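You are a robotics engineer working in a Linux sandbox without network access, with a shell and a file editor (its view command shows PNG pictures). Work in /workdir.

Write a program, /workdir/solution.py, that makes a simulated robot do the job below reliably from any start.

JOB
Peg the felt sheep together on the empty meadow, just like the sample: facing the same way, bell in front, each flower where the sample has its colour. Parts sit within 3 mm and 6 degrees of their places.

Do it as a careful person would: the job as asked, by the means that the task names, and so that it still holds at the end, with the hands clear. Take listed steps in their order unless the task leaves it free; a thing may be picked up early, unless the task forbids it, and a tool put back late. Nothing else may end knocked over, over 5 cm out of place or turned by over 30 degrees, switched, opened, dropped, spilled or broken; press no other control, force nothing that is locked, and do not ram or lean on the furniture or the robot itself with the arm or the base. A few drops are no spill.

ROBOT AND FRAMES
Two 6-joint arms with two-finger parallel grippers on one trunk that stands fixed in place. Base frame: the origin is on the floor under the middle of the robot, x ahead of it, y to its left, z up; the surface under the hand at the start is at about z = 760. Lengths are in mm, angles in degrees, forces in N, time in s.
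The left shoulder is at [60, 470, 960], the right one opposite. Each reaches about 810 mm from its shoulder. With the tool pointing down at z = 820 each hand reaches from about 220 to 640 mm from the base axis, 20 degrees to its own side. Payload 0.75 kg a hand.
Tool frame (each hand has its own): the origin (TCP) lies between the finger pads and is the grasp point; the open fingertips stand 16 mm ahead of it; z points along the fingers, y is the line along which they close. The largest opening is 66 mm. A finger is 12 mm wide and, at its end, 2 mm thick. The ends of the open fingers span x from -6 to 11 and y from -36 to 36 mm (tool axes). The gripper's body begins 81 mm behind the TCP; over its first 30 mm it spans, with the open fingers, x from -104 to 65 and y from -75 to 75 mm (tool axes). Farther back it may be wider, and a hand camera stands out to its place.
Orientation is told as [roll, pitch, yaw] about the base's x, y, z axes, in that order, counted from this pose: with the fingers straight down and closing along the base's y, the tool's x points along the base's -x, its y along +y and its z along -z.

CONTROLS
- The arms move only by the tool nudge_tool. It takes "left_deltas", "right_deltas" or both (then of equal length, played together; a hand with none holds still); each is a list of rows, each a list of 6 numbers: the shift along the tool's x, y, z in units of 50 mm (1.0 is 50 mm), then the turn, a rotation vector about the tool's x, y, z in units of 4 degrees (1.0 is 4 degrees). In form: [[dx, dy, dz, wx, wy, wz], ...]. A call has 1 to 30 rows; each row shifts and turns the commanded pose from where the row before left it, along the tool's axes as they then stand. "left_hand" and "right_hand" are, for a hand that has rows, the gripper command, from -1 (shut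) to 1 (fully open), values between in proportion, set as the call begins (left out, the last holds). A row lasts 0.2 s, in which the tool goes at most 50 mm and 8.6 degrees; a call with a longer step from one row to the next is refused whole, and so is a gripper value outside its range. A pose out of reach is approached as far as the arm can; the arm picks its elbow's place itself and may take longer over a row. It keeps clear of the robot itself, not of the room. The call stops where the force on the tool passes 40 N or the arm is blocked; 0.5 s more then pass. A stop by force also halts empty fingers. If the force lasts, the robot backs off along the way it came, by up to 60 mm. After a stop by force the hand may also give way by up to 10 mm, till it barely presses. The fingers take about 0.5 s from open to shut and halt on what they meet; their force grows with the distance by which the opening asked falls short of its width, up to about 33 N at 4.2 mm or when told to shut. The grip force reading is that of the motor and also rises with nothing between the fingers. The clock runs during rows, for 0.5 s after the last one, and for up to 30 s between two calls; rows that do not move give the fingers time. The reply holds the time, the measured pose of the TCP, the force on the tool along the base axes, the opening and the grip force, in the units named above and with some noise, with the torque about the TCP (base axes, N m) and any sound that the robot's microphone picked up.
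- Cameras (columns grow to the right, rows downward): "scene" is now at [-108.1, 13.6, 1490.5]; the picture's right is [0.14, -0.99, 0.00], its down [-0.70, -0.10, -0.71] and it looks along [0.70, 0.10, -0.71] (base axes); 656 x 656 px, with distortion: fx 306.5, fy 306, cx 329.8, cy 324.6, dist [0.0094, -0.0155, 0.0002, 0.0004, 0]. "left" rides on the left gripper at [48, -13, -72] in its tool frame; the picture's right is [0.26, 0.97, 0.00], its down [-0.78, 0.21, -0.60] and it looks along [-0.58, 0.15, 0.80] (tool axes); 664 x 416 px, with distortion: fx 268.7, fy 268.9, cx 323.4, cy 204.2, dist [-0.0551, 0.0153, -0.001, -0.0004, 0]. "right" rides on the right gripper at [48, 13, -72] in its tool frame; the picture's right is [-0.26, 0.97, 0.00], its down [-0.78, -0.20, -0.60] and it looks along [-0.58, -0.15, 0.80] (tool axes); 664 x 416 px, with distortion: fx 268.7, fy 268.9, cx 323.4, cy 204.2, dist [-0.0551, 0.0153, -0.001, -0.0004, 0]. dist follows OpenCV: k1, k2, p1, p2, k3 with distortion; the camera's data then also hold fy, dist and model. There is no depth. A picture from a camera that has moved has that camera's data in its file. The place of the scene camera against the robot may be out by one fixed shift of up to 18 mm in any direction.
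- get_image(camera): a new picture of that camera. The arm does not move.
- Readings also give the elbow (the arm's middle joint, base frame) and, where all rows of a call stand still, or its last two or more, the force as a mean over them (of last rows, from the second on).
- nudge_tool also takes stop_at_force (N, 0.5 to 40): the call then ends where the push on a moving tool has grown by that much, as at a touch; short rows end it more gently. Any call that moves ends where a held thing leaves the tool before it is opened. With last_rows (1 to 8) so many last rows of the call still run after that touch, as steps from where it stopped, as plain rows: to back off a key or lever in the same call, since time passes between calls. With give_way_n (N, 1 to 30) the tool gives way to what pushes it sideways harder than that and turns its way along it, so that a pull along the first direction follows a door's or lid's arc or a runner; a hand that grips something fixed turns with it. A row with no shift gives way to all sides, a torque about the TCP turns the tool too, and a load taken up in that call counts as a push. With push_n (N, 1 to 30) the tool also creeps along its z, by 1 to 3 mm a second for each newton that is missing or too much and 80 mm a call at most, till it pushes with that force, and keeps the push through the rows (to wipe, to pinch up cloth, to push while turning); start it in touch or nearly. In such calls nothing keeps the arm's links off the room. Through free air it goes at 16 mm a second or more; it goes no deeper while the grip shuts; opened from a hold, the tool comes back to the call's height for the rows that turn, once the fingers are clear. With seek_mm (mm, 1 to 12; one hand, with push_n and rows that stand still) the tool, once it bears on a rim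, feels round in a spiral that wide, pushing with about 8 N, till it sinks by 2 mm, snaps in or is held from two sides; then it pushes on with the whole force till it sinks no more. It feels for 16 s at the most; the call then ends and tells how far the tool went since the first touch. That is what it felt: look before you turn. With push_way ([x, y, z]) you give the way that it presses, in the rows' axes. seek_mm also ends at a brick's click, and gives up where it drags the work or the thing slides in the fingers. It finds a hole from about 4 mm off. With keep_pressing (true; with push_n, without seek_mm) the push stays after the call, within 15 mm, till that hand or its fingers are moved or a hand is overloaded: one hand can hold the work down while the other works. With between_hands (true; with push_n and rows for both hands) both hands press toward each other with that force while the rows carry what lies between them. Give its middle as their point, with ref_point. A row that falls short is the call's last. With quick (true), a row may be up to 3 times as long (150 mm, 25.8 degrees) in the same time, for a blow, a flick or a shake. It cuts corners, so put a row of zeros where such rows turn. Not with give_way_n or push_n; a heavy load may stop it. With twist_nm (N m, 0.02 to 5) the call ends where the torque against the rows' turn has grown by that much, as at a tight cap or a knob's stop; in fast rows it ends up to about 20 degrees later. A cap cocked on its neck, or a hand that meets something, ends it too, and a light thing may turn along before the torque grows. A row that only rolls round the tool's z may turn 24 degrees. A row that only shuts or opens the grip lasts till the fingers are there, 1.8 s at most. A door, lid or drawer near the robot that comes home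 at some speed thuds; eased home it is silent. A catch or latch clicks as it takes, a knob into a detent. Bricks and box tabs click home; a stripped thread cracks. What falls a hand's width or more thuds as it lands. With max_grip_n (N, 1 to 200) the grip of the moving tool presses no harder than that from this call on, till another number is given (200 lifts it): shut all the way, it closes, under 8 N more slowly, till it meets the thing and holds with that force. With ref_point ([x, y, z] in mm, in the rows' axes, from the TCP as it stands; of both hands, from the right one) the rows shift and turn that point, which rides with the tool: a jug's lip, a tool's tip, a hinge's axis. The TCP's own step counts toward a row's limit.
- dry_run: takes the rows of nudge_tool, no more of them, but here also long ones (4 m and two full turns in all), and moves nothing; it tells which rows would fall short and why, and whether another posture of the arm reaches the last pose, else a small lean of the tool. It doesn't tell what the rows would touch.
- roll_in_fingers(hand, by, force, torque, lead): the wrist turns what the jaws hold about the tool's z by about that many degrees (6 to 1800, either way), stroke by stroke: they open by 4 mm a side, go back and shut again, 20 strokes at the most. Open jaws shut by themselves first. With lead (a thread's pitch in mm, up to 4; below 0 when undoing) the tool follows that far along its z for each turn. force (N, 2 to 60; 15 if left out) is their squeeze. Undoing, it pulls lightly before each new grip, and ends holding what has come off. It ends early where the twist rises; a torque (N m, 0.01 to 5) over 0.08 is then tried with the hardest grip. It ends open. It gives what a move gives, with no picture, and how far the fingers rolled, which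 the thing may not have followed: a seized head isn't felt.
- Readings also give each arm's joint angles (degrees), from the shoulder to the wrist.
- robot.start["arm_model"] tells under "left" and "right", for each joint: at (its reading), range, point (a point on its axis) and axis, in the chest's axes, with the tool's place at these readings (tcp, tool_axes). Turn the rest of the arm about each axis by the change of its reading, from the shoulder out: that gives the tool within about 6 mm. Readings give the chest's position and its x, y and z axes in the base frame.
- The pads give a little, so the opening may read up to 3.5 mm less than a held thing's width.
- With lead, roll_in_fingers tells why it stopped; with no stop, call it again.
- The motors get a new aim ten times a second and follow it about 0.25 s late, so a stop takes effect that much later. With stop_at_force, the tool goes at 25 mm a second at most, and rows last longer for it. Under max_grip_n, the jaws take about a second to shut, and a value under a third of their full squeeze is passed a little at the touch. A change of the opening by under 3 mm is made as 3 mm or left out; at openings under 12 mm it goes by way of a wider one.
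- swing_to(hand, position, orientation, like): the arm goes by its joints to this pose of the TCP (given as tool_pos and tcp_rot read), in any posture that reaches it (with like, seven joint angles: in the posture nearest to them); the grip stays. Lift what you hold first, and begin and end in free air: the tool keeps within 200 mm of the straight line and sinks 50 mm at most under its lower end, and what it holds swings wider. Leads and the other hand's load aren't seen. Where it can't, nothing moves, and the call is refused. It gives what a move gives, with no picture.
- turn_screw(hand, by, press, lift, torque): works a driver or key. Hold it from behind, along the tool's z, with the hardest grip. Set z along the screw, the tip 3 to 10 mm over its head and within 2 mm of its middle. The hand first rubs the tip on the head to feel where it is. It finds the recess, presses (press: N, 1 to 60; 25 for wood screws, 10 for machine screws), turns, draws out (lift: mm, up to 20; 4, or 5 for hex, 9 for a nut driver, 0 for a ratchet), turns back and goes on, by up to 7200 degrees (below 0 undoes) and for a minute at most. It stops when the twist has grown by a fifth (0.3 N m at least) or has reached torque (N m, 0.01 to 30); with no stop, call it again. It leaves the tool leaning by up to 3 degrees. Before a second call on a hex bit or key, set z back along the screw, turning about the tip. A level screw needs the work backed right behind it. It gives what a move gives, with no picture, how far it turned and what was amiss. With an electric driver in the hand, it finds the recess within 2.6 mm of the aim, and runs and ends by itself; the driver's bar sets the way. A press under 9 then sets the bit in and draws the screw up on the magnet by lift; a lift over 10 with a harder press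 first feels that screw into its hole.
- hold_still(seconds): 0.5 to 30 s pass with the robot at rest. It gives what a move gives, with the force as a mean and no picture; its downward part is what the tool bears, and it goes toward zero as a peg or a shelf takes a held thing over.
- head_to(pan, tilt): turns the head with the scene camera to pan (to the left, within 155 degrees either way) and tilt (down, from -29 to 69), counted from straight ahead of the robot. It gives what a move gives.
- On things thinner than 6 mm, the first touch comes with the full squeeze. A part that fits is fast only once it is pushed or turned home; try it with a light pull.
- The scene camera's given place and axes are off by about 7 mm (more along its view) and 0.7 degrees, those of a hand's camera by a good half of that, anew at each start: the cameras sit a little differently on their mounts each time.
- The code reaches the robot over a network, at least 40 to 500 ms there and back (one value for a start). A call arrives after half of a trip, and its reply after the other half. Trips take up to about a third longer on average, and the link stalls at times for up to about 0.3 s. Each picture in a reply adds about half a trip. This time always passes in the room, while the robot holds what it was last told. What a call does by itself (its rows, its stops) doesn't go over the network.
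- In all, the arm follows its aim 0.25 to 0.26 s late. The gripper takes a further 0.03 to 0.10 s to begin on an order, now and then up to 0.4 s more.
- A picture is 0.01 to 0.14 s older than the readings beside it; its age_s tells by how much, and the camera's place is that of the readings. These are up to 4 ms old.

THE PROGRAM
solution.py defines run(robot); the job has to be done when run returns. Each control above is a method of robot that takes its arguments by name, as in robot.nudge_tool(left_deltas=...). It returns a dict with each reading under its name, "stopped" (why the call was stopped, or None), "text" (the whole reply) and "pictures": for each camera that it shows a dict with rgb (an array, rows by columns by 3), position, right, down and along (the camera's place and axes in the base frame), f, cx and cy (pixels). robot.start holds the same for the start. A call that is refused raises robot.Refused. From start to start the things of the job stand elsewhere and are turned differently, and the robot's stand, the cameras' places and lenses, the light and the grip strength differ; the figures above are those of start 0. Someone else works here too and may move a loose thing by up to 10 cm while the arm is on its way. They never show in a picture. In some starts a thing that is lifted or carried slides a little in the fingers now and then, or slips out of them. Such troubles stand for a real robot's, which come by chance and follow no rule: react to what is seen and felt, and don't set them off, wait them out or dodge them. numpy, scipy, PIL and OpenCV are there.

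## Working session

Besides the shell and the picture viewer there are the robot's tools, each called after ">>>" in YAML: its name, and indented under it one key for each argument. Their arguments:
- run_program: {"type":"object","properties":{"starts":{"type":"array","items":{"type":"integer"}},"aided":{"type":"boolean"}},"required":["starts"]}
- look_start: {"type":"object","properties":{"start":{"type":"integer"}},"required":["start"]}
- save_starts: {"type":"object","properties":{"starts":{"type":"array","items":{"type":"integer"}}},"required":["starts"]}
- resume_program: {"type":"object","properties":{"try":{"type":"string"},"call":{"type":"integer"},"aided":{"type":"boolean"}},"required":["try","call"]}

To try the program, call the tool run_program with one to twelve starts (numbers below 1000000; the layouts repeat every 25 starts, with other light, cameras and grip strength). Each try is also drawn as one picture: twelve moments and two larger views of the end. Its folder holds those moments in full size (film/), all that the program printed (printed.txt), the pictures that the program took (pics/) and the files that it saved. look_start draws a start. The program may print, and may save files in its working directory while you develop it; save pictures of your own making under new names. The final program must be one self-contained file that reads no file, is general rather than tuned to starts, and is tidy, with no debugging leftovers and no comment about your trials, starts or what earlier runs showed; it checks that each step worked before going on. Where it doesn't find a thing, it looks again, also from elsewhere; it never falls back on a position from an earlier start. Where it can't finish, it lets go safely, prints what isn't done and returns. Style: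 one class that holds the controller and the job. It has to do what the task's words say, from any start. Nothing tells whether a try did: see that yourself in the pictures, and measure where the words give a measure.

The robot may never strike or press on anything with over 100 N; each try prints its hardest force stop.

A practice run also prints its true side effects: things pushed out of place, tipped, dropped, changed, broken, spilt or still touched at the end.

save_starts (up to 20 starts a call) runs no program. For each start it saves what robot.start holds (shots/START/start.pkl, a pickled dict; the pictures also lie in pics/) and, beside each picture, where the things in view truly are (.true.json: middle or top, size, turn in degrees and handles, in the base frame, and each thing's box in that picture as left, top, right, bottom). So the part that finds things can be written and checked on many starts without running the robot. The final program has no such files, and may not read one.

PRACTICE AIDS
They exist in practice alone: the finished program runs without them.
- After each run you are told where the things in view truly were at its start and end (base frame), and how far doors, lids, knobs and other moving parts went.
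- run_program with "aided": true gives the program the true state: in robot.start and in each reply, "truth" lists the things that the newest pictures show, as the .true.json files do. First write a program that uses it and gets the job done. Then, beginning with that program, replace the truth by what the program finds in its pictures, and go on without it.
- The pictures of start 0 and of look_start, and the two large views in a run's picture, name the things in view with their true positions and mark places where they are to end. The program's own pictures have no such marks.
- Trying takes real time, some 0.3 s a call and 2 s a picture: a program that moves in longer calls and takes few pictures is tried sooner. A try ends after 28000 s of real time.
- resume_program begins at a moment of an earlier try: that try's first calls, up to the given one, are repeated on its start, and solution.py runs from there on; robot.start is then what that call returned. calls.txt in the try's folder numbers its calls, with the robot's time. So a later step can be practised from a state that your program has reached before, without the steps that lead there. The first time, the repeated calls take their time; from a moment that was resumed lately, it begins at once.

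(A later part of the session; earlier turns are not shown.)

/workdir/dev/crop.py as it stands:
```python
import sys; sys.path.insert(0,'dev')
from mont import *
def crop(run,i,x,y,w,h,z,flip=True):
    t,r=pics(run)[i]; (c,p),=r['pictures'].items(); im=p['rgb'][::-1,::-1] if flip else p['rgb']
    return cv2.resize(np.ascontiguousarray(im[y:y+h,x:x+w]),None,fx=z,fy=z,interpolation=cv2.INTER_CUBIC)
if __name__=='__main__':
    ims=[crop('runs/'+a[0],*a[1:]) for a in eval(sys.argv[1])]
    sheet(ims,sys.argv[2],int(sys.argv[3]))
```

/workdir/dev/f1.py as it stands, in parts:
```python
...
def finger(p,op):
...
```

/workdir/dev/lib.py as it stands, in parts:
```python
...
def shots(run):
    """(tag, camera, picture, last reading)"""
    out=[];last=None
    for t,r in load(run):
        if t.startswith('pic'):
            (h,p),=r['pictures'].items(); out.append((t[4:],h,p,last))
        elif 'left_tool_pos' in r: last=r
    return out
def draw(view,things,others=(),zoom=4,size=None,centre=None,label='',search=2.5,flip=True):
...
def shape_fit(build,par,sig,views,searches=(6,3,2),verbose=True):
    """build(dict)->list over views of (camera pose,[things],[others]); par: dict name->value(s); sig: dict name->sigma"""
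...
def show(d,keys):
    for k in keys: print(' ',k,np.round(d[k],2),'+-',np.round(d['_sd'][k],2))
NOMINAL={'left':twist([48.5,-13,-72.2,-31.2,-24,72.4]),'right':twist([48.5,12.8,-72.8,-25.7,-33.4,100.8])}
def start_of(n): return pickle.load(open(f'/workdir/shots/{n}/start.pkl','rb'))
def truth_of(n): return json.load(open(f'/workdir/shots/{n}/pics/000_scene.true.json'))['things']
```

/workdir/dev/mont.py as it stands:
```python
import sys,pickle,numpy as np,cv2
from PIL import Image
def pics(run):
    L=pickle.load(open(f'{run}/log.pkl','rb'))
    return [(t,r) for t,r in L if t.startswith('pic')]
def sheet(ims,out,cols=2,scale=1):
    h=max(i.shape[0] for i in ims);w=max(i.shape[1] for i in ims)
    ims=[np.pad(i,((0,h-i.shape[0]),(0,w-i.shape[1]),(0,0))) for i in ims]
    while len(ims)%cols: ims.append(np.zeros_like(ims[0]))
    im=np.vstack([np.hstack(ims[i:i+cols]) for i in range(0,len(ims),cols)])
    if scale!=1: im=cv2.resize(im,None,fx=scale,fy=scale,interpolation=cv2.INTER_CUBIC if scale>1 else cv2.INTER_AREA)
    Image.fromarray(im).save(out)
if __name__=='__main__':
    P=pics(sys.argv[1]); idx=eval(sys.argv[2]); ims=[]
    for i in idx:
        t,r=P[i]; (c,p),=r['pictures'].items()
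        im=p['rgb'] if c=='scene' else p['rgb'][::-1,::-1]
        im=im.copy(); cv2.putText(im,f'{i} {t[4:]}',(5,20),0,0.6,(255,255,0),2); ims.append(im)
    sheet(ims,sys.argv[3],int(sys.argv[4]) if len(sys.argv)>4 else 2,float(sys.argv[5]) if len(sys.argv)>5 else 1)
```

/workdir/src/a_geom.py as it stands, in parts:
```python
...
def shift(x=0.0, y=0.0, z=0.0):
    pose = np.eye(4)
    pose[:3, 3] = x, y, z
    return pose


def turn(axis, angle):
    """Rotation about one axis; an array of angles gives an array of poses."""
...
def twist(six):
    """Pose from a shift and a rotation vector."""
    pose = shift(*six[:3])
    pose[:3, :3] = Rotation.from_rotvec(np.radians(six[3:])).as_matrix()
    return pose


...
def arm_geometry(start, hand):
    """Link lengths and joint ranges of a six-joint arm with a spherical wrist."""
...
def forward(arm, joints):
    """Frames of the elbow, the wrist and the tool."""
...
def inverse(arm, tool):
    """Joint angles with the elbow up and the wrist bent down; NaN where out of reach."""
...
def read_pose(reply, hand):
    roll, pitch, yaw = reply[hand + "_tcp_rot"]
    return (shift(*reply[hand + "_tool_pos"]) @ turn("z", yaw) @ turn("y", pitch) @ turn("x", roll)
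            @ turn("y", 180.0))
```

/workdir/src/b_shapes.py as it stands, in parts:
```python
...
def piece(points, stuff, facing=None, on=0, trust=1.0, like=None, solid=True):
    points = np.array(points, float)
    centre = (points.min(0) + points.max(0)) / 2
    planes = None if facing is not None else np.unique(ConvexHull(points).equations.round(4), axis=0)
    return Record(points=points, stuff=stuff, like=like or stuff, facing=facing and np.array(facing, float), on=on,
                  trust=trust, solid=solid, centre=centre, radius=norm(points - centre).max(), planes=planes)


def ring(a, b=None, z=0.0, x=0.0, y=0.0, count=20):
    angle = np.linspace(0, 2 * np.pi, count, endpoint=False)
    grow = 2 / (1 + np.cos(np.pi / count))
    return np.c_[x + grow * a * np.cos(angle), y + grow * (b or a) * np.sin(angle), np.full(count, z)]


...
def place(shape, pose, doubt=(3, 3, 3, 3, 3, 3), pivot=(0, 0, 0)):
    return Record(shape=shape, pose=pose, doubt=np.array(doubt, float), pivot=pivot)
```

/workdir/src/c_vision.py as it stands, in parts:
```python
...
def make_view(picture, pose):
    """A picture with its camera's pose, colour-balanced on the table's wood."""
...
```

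View /workdir/v_a.png

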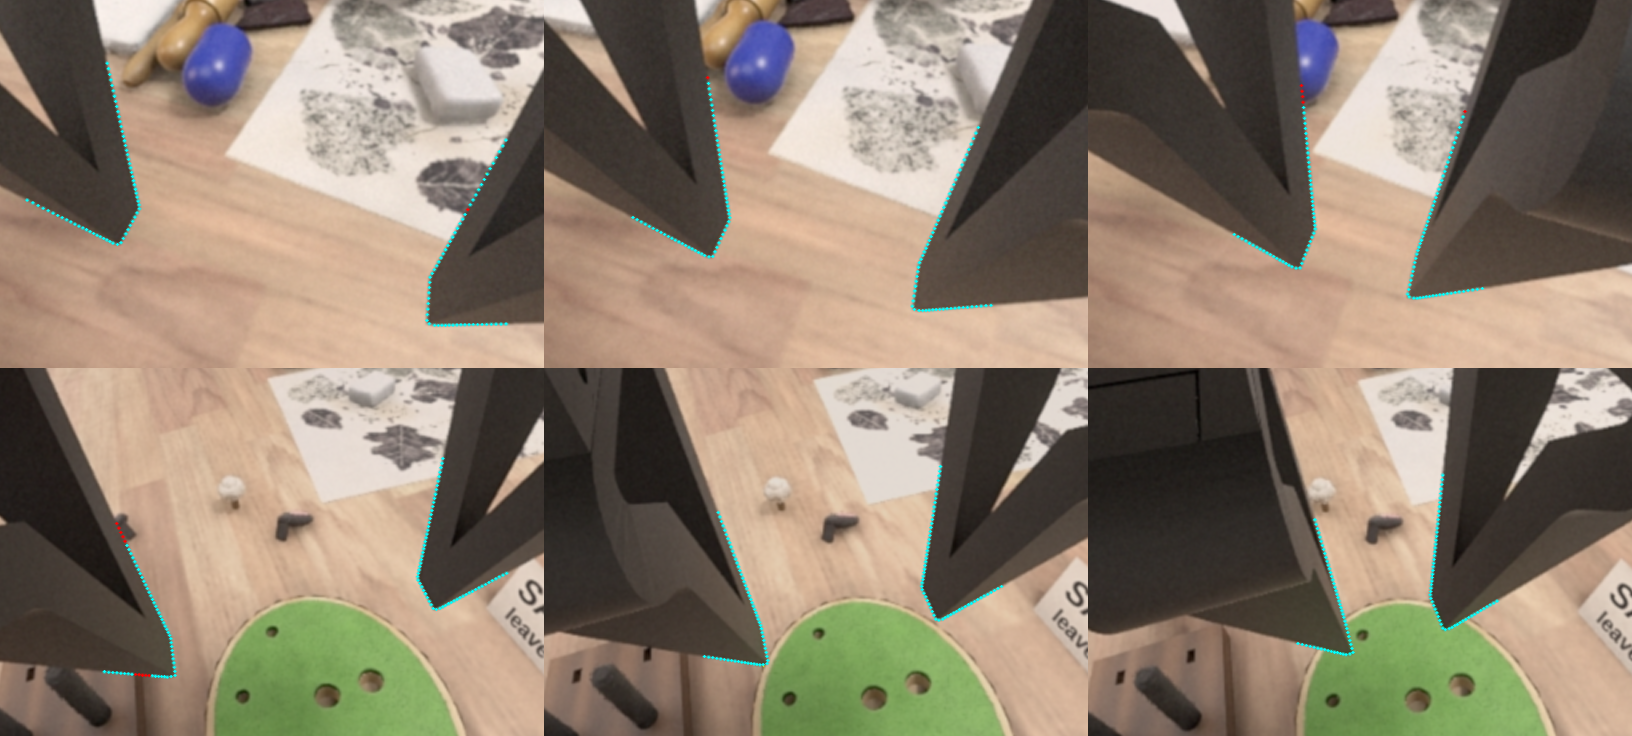

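```bash
cd /workdir && cat > dev/f2.py <<'E'
exec(open('/workdir/dev/lib.py').read())
exec(open('dev/f1.py').read().split('par=dict')[0].split('for h in HANDS')[0]); exec('def finger'+open('dev/f1.py').read().split('def finger')[1].split('par=dict')[0])
def meadow(p):
    top=piece(np.r_[ring(*p['ab'],z=20,count=40),ring(*(np.array(p['ab'])+p['lip'][0]),z=20-p['lip'][1],count=40)],'grass',trust=0.2)
    sh=[top]
    for i in(-1,1):
        for j in(-1,1): sh.append(piece(ring(p['rl'],z=20,x=p['lx']+i*p['la'],y=p['ly']+j*p['lb']),'not grass',facing=(0,0,1)))
    for x,y in p['fl']: sh.append(piece(ring(p['rf'],z=20,x=x,y=y),'not grass',facing=(0,0,1)))
    return sh
A=[(5,x) for x in [shots('005_start5')[i] for i in(0,2,7,11,12,13,14,15,16,18,19,21,26,30,31,32,33)]+[shots('004_start5')[i] for i in(1,2)]+[shots('006_start5')[i] for i in(4,5,6)]]+[(4,shots('005_start4')[i]) for i in(0,2,7,11,12,13,14,15,17,22,26,27,28,29)]
arm={h:arm_geometry(start_of(5),h) for h in HANDS}
par=dict(tw=4.93,t0=0,tt=1.64,a=[-16.57,3.16],b=[13.76,3],c=[-14,16],d=[11.25,15.8],gx=2.5,gp=0,gz=0,
  left5=[-10.9,0.1,4.6,0,0,0],right5=[-3.6,5.5,-8.7,0,0,0],left4=np.zeros(6),right4=np.zeros(6),
  qleft5=[-1.8,0,1.4,3.3,-0.6,-1],qright5=[-1.5,3.8,-4.5,3.0,3.5,1.2],qleft4=[-0.3,0.8,-0.9,-1.4,0.6,-2.2],qright4=[-1.4,3.5,-5.4,3.7,2.3,1.4],
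  ab=[69,51],lip=[1,1.5],rl=5.7,rf=3.14,lx=0,ly=15.5,la=18,lb=10.5,fl=np.array([(-58.8,-9.1),(-30.4,-30.9),(5.5,-33.8),(37.8,-21.4)]))
for n in(4,5):
    t=truth_of(n)[0]; par[f'm{n}']=[t['centre'][0],t['centre'][1],t['yaw']]
par['e']=np.zeros((len(A),6))
views=[make_view(x[2],np.eye(4)) for n,x in A]
Q=[inverse(arm[x[1]],read_pose(x[3],x[1])) for n,x in A]
def mount(p,h,n): m=p[f'{h}{n}']; return shift(*m[:3])@NOMINAL[h]@twist(np.r_[0,0,0,m[3:]])
def build(p,me=True):
    B=[];M=meadow(p);F={}
    for k,((n,(t,h,pic,r)),q) in enumerate(zip(A,Q)):
        tool=forward(arm[h],q+p[f'q{h}{n}']+p['e'][k])[2]@shift(p['gx'],0,p['gz'])@turn('y',p['gp'])
        w=r[h+'_gripper_width']
        if w not in F: F[w]=finger(p,w)
        m=p[f'm{n}']
        B.append((tool@mount(p,h,n),[place(F[w],tool)]+[place(M,shift(m[0],m[1],TABLE)@turn('z',m[2]))]*me,[]))
    return B
ms=[5,5,5,.4,.4,.4]
d,B=shape_fit(lambda p:build(p,False),par,dict(left4=ms,right4=ms),views,searches=(40,25,12,6,3));par.update(d)
sig=dict(left5=ms,right5=ms,left4=ms,right4=ms,qleft5=3,qright5=3,qleft4=3,qright4=3,m4=0.3,m5=0.3)
d,B=shape_fit(build,par,sig,views,searches=(25,15,8));par.update(d)
sig.update(gx=3,gp=2,gz=2,ab=3,lip=1,rl=1,rf=1,lx=3,ly=3,la=1,lb=1,fl=3,a=2,d=2,tw=1,tt=1)
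d,B=shape_fit(build,par,sig,views,searches=(5,3));par.update(d)
show(d,sig)
sig['e']=0.05
d,B=shape_fit(build,par,sig,views,searches=(2,));par.update(d)
show(d,[k for k in sig if k!='e'])
print(d['e'].std(0))
pickle.dump(d,open('dev/f2.pkl','wb'))
sheet([draw(views[i],B[i][1][1:],B[i][1][:1],zoom=2,size=(270,220)) for i in(0,3,8,10,22,30)],'v_a.png',3)
E
time python3 dev/f2.py
```

```text
search 40 n 4450 mad 0.637 out 0.185
search 25 n 4385 mad 0.601 out 0.166
search 12 n 4310 mad 0.579 out 0.149
search 6 n 4259 mad 0.56 out 0.134
search 3 n 4211 mad 0.532 out 0.121
search 25 n 10634 mad 0.501 out 0.311
search 15 n 10893 mad 0.5 out 0.292
search 8 n 10513 mad 0.455 out 0.275
search 5 n 10174 mad 0.207 out 0.047
search 3 n 10811 mad 0.193 out 0.039
  left5 [-10.87   0.08   4.36   0.25   0.27  -0.08] +- [0.18 0.14 0.1  0.12 0.09 0.03]
  right5 [-3.62  5.76 -8.84  0.03 -0.36  0.04] +- [0.21 0.08 0.12 0.12 0.04 0.03]
  left4 [-4.14  0.66  1.5  -0.11 -0.51  0.25] +- [0.19 0.15 0.13 0.13 0.08 0.04]
  right4 [-7.33  0.56  6.78 -0.14  0.05 -0.19] +- [0.19 0.13 0.12 0.13 0.08 0.04]
  qleft5 [-0.56 -0.05  0.31  2.18  0.73  0.16] +- [0.02 0.05 0.08 0.05 0.11 0.09]
  qright5 [-1.79  0.03  0.09  3.17  3.05  1.27] +- [0.02 0.05 0.07 0.03 0.05 0.07]
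  qleft4 [ 0.47  0.35 -0.31 -1.78  0.75 -0.94] +- [0.02 0.05 0.08 0.04 0.09 0.08]
  qright4 [-1.01 -0.34  0.52  2.91  0.35  2.95] +- [0.02 0.05 0.09 0.04 0.1  0.08]
  m4 [ 549.79  -29.12 -131.3 ] +- [0.2  0.19 0.08]
  m5 [406.36 -45.44 -92.71] +- [0.19 0.18 0.08]
  gx 3.02 +- 0.08
  gp -0.15 +- 0.13
  gz -0.45 +- 0.15
  ab [68.65 50.82] +- [0.16 0.1 ]
  lip [1.38 2.01] +- [0.11 0.2 ]
  rl 5.95 +- 0.01
  rf 3.37 +- 0.02
  lx 7.1 +- 0.1
  ly 13.96 +- 0.05
  la 18.85 +- 0.02
  lb 10.99 +- 0.02
  fl [[-54.57 -11.97]
 [-24.76 -34.72]
 [ 12.8  -37.82]
 [ 46.74 -24.71]] +- [[0.12 0.08]
 [0.11 0.07]
 [0.11 0.07]
 [0.12 0.08]]
  a [-16.34   3.05] +- [0.15 0.07]
  d [11.4  15.41] +- [0.18 0.49]
  tw 4.97 +- 0.03
  tt 1.7 +- 0.13
search 2 n 11119 mad 0.138 out 0.008
  left5 [-10.99   0.04   4.29   0.34   0.32  -0.08] +- [0.15 0.17 0.1  0.1  0.11 0.03]
  right5 [-3.38  5.59 -8.75 -0.09 -0.24  0.1 ] +- [0.19 0.14 0.13 0.12 0.07 0.03]
  left4 [-4.37  0.52  1.42  0.03 -0.39  0.3 ] +- [0.18 0.18 0.14 0.13 0.1  0.04]
  right4 [-7.24  0.34  6.74 -0.16  0.19 -0.16] +- [0.18 0.18 0.13 0.13 0.1  0.04]
  qleft5 [-0.52 -0.    0.31  2.16  0.58  0.39] +- [0.04 0.07 0.11 0.23 0.15 0.3 ]
  qright5 [-1.81 -0.08  0.4   3.2   2.85  0.94] +- [0.04 0.07 0.09 0.07 0.08 0.15]
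  qleft4 [ 0.55  0.38 -0.33 -1.78  0.68 -0.97] +- [0.03 0.08 0.14 0.15 0.13 0.22]
  qright4 [-1.05 -0.41  0.76  3.13  0.14  2.71] +- [0.04 0.08 0.12 0.2  0.13 0.27]
  m4 [ 549.52  -29.27 -131.27] +- [0.23 0.22 0.14]
  m5 [406.1  -45.24 -92.45] +- [0.22 0.21 0.14]
  gx 3.23 +- 0.16
  gp -0.17 +- 0.11
  gz -0.99 +- 0.41
  ab [68.3  50.88] +- [0.21 0.16]
  lip [1.48 2.11] +- [0.1  0.16]
  rl 5.98 +- 0.02
  rf 3.41 +- 0.02
  lx 7.71 +- 0.06
  ly 13.91 +- 0.06
  la 18.88 +- 0.05
  lb 10.99 +- 0.03
  fl [[-54.08 -12.03]
 [-24.19 -34.85]
 [ 13.51 -37.93]
 [ 47.5  -24.88]] +- [[0.17 0.08]
 [0.1  0.11]
 [0.08 0.12]
 [0.15 0.1 ]]
  a [-16.26   3.01] +- [0.15 0.08]
  d [11.45 15.26] +- [0.18 0.58]
  tw 4.97 +- 0.03
  tt 1.67 +- 0.13
[0.02 0.02 0.02 0.01 0.02 0.01]
real	0m49.636s
user	0m51.275s
sys	0m0.725s
```

View /workdir/v_a.png

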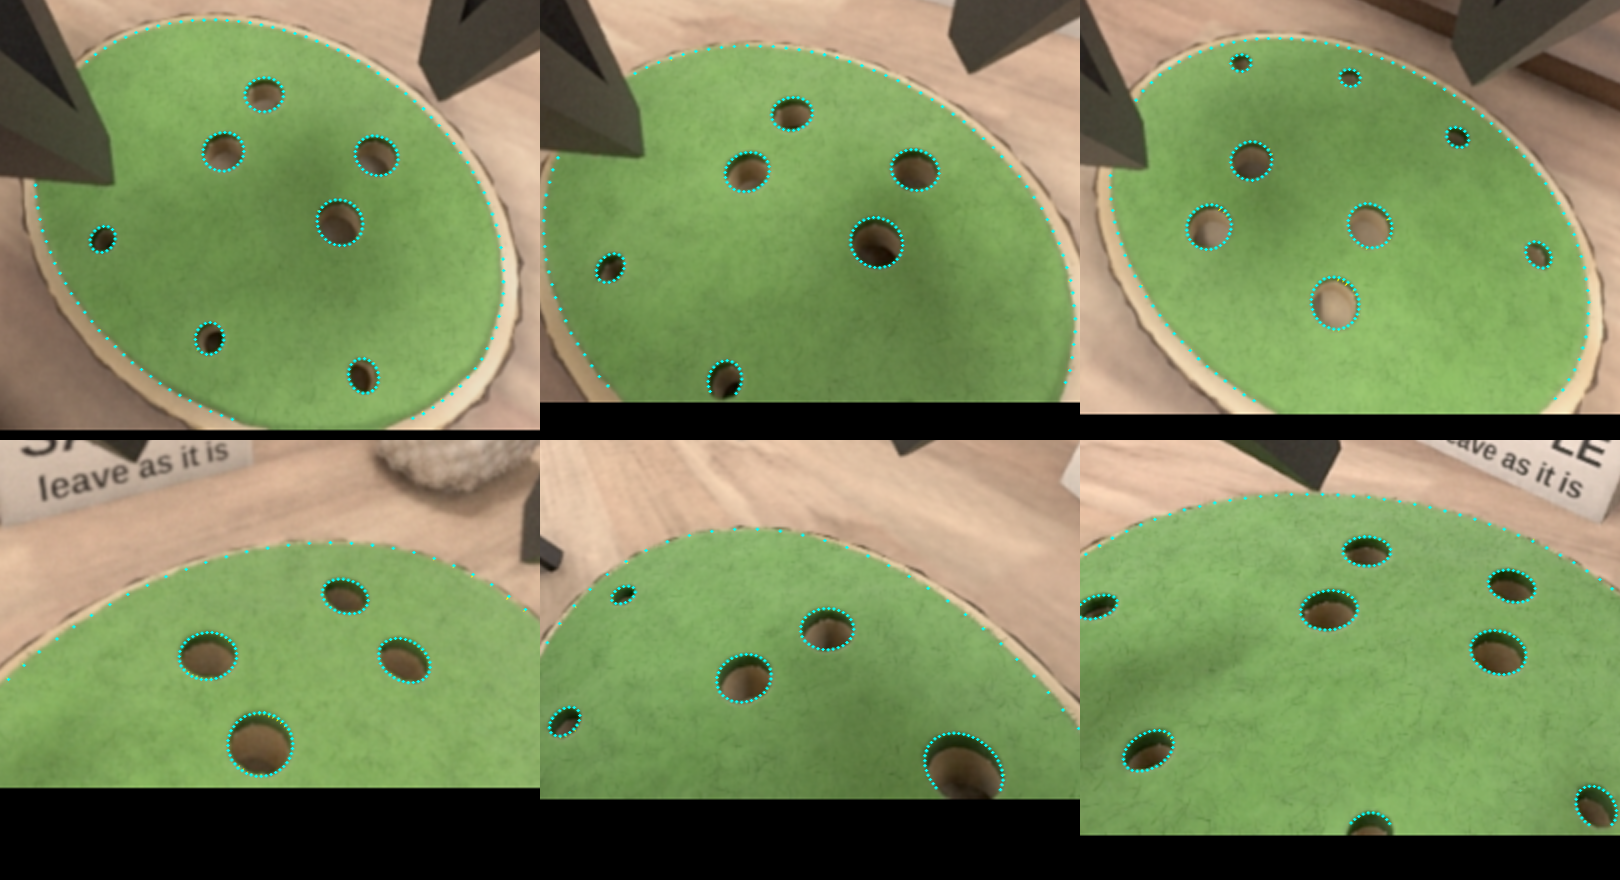

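```bash
cd /workdir && python3 - <<'E'
import sys; sys.path.insert(0,'dev')
from crop import *
R='runs/004_start5'
L=[(R,7,275,225,120,100,3.4),(R,6,270,235,120,120,3.2),(R,13,205,100,130,130,3),(R,12,240,165,110,110,3.5),
(R,16,300,235,100,80,4),(R,1,95,285,80,70,5),('runs/006_start5',4,160,165,70,60,5.5),(R,18,400,85,110,80,3.6),
(R,4,180,25,190,160,2.1),(R,4,280,230,100,100,4),(R,7,190,105,120,110,3.3),(R,9,0,270,170,140,2.4)]
ims=[(255*(crop(*a)/255)**0.65).astype(np.uint8) for a in L]
sheet(ims,'v_a.png',4)
E
```

```text
(no output)
```

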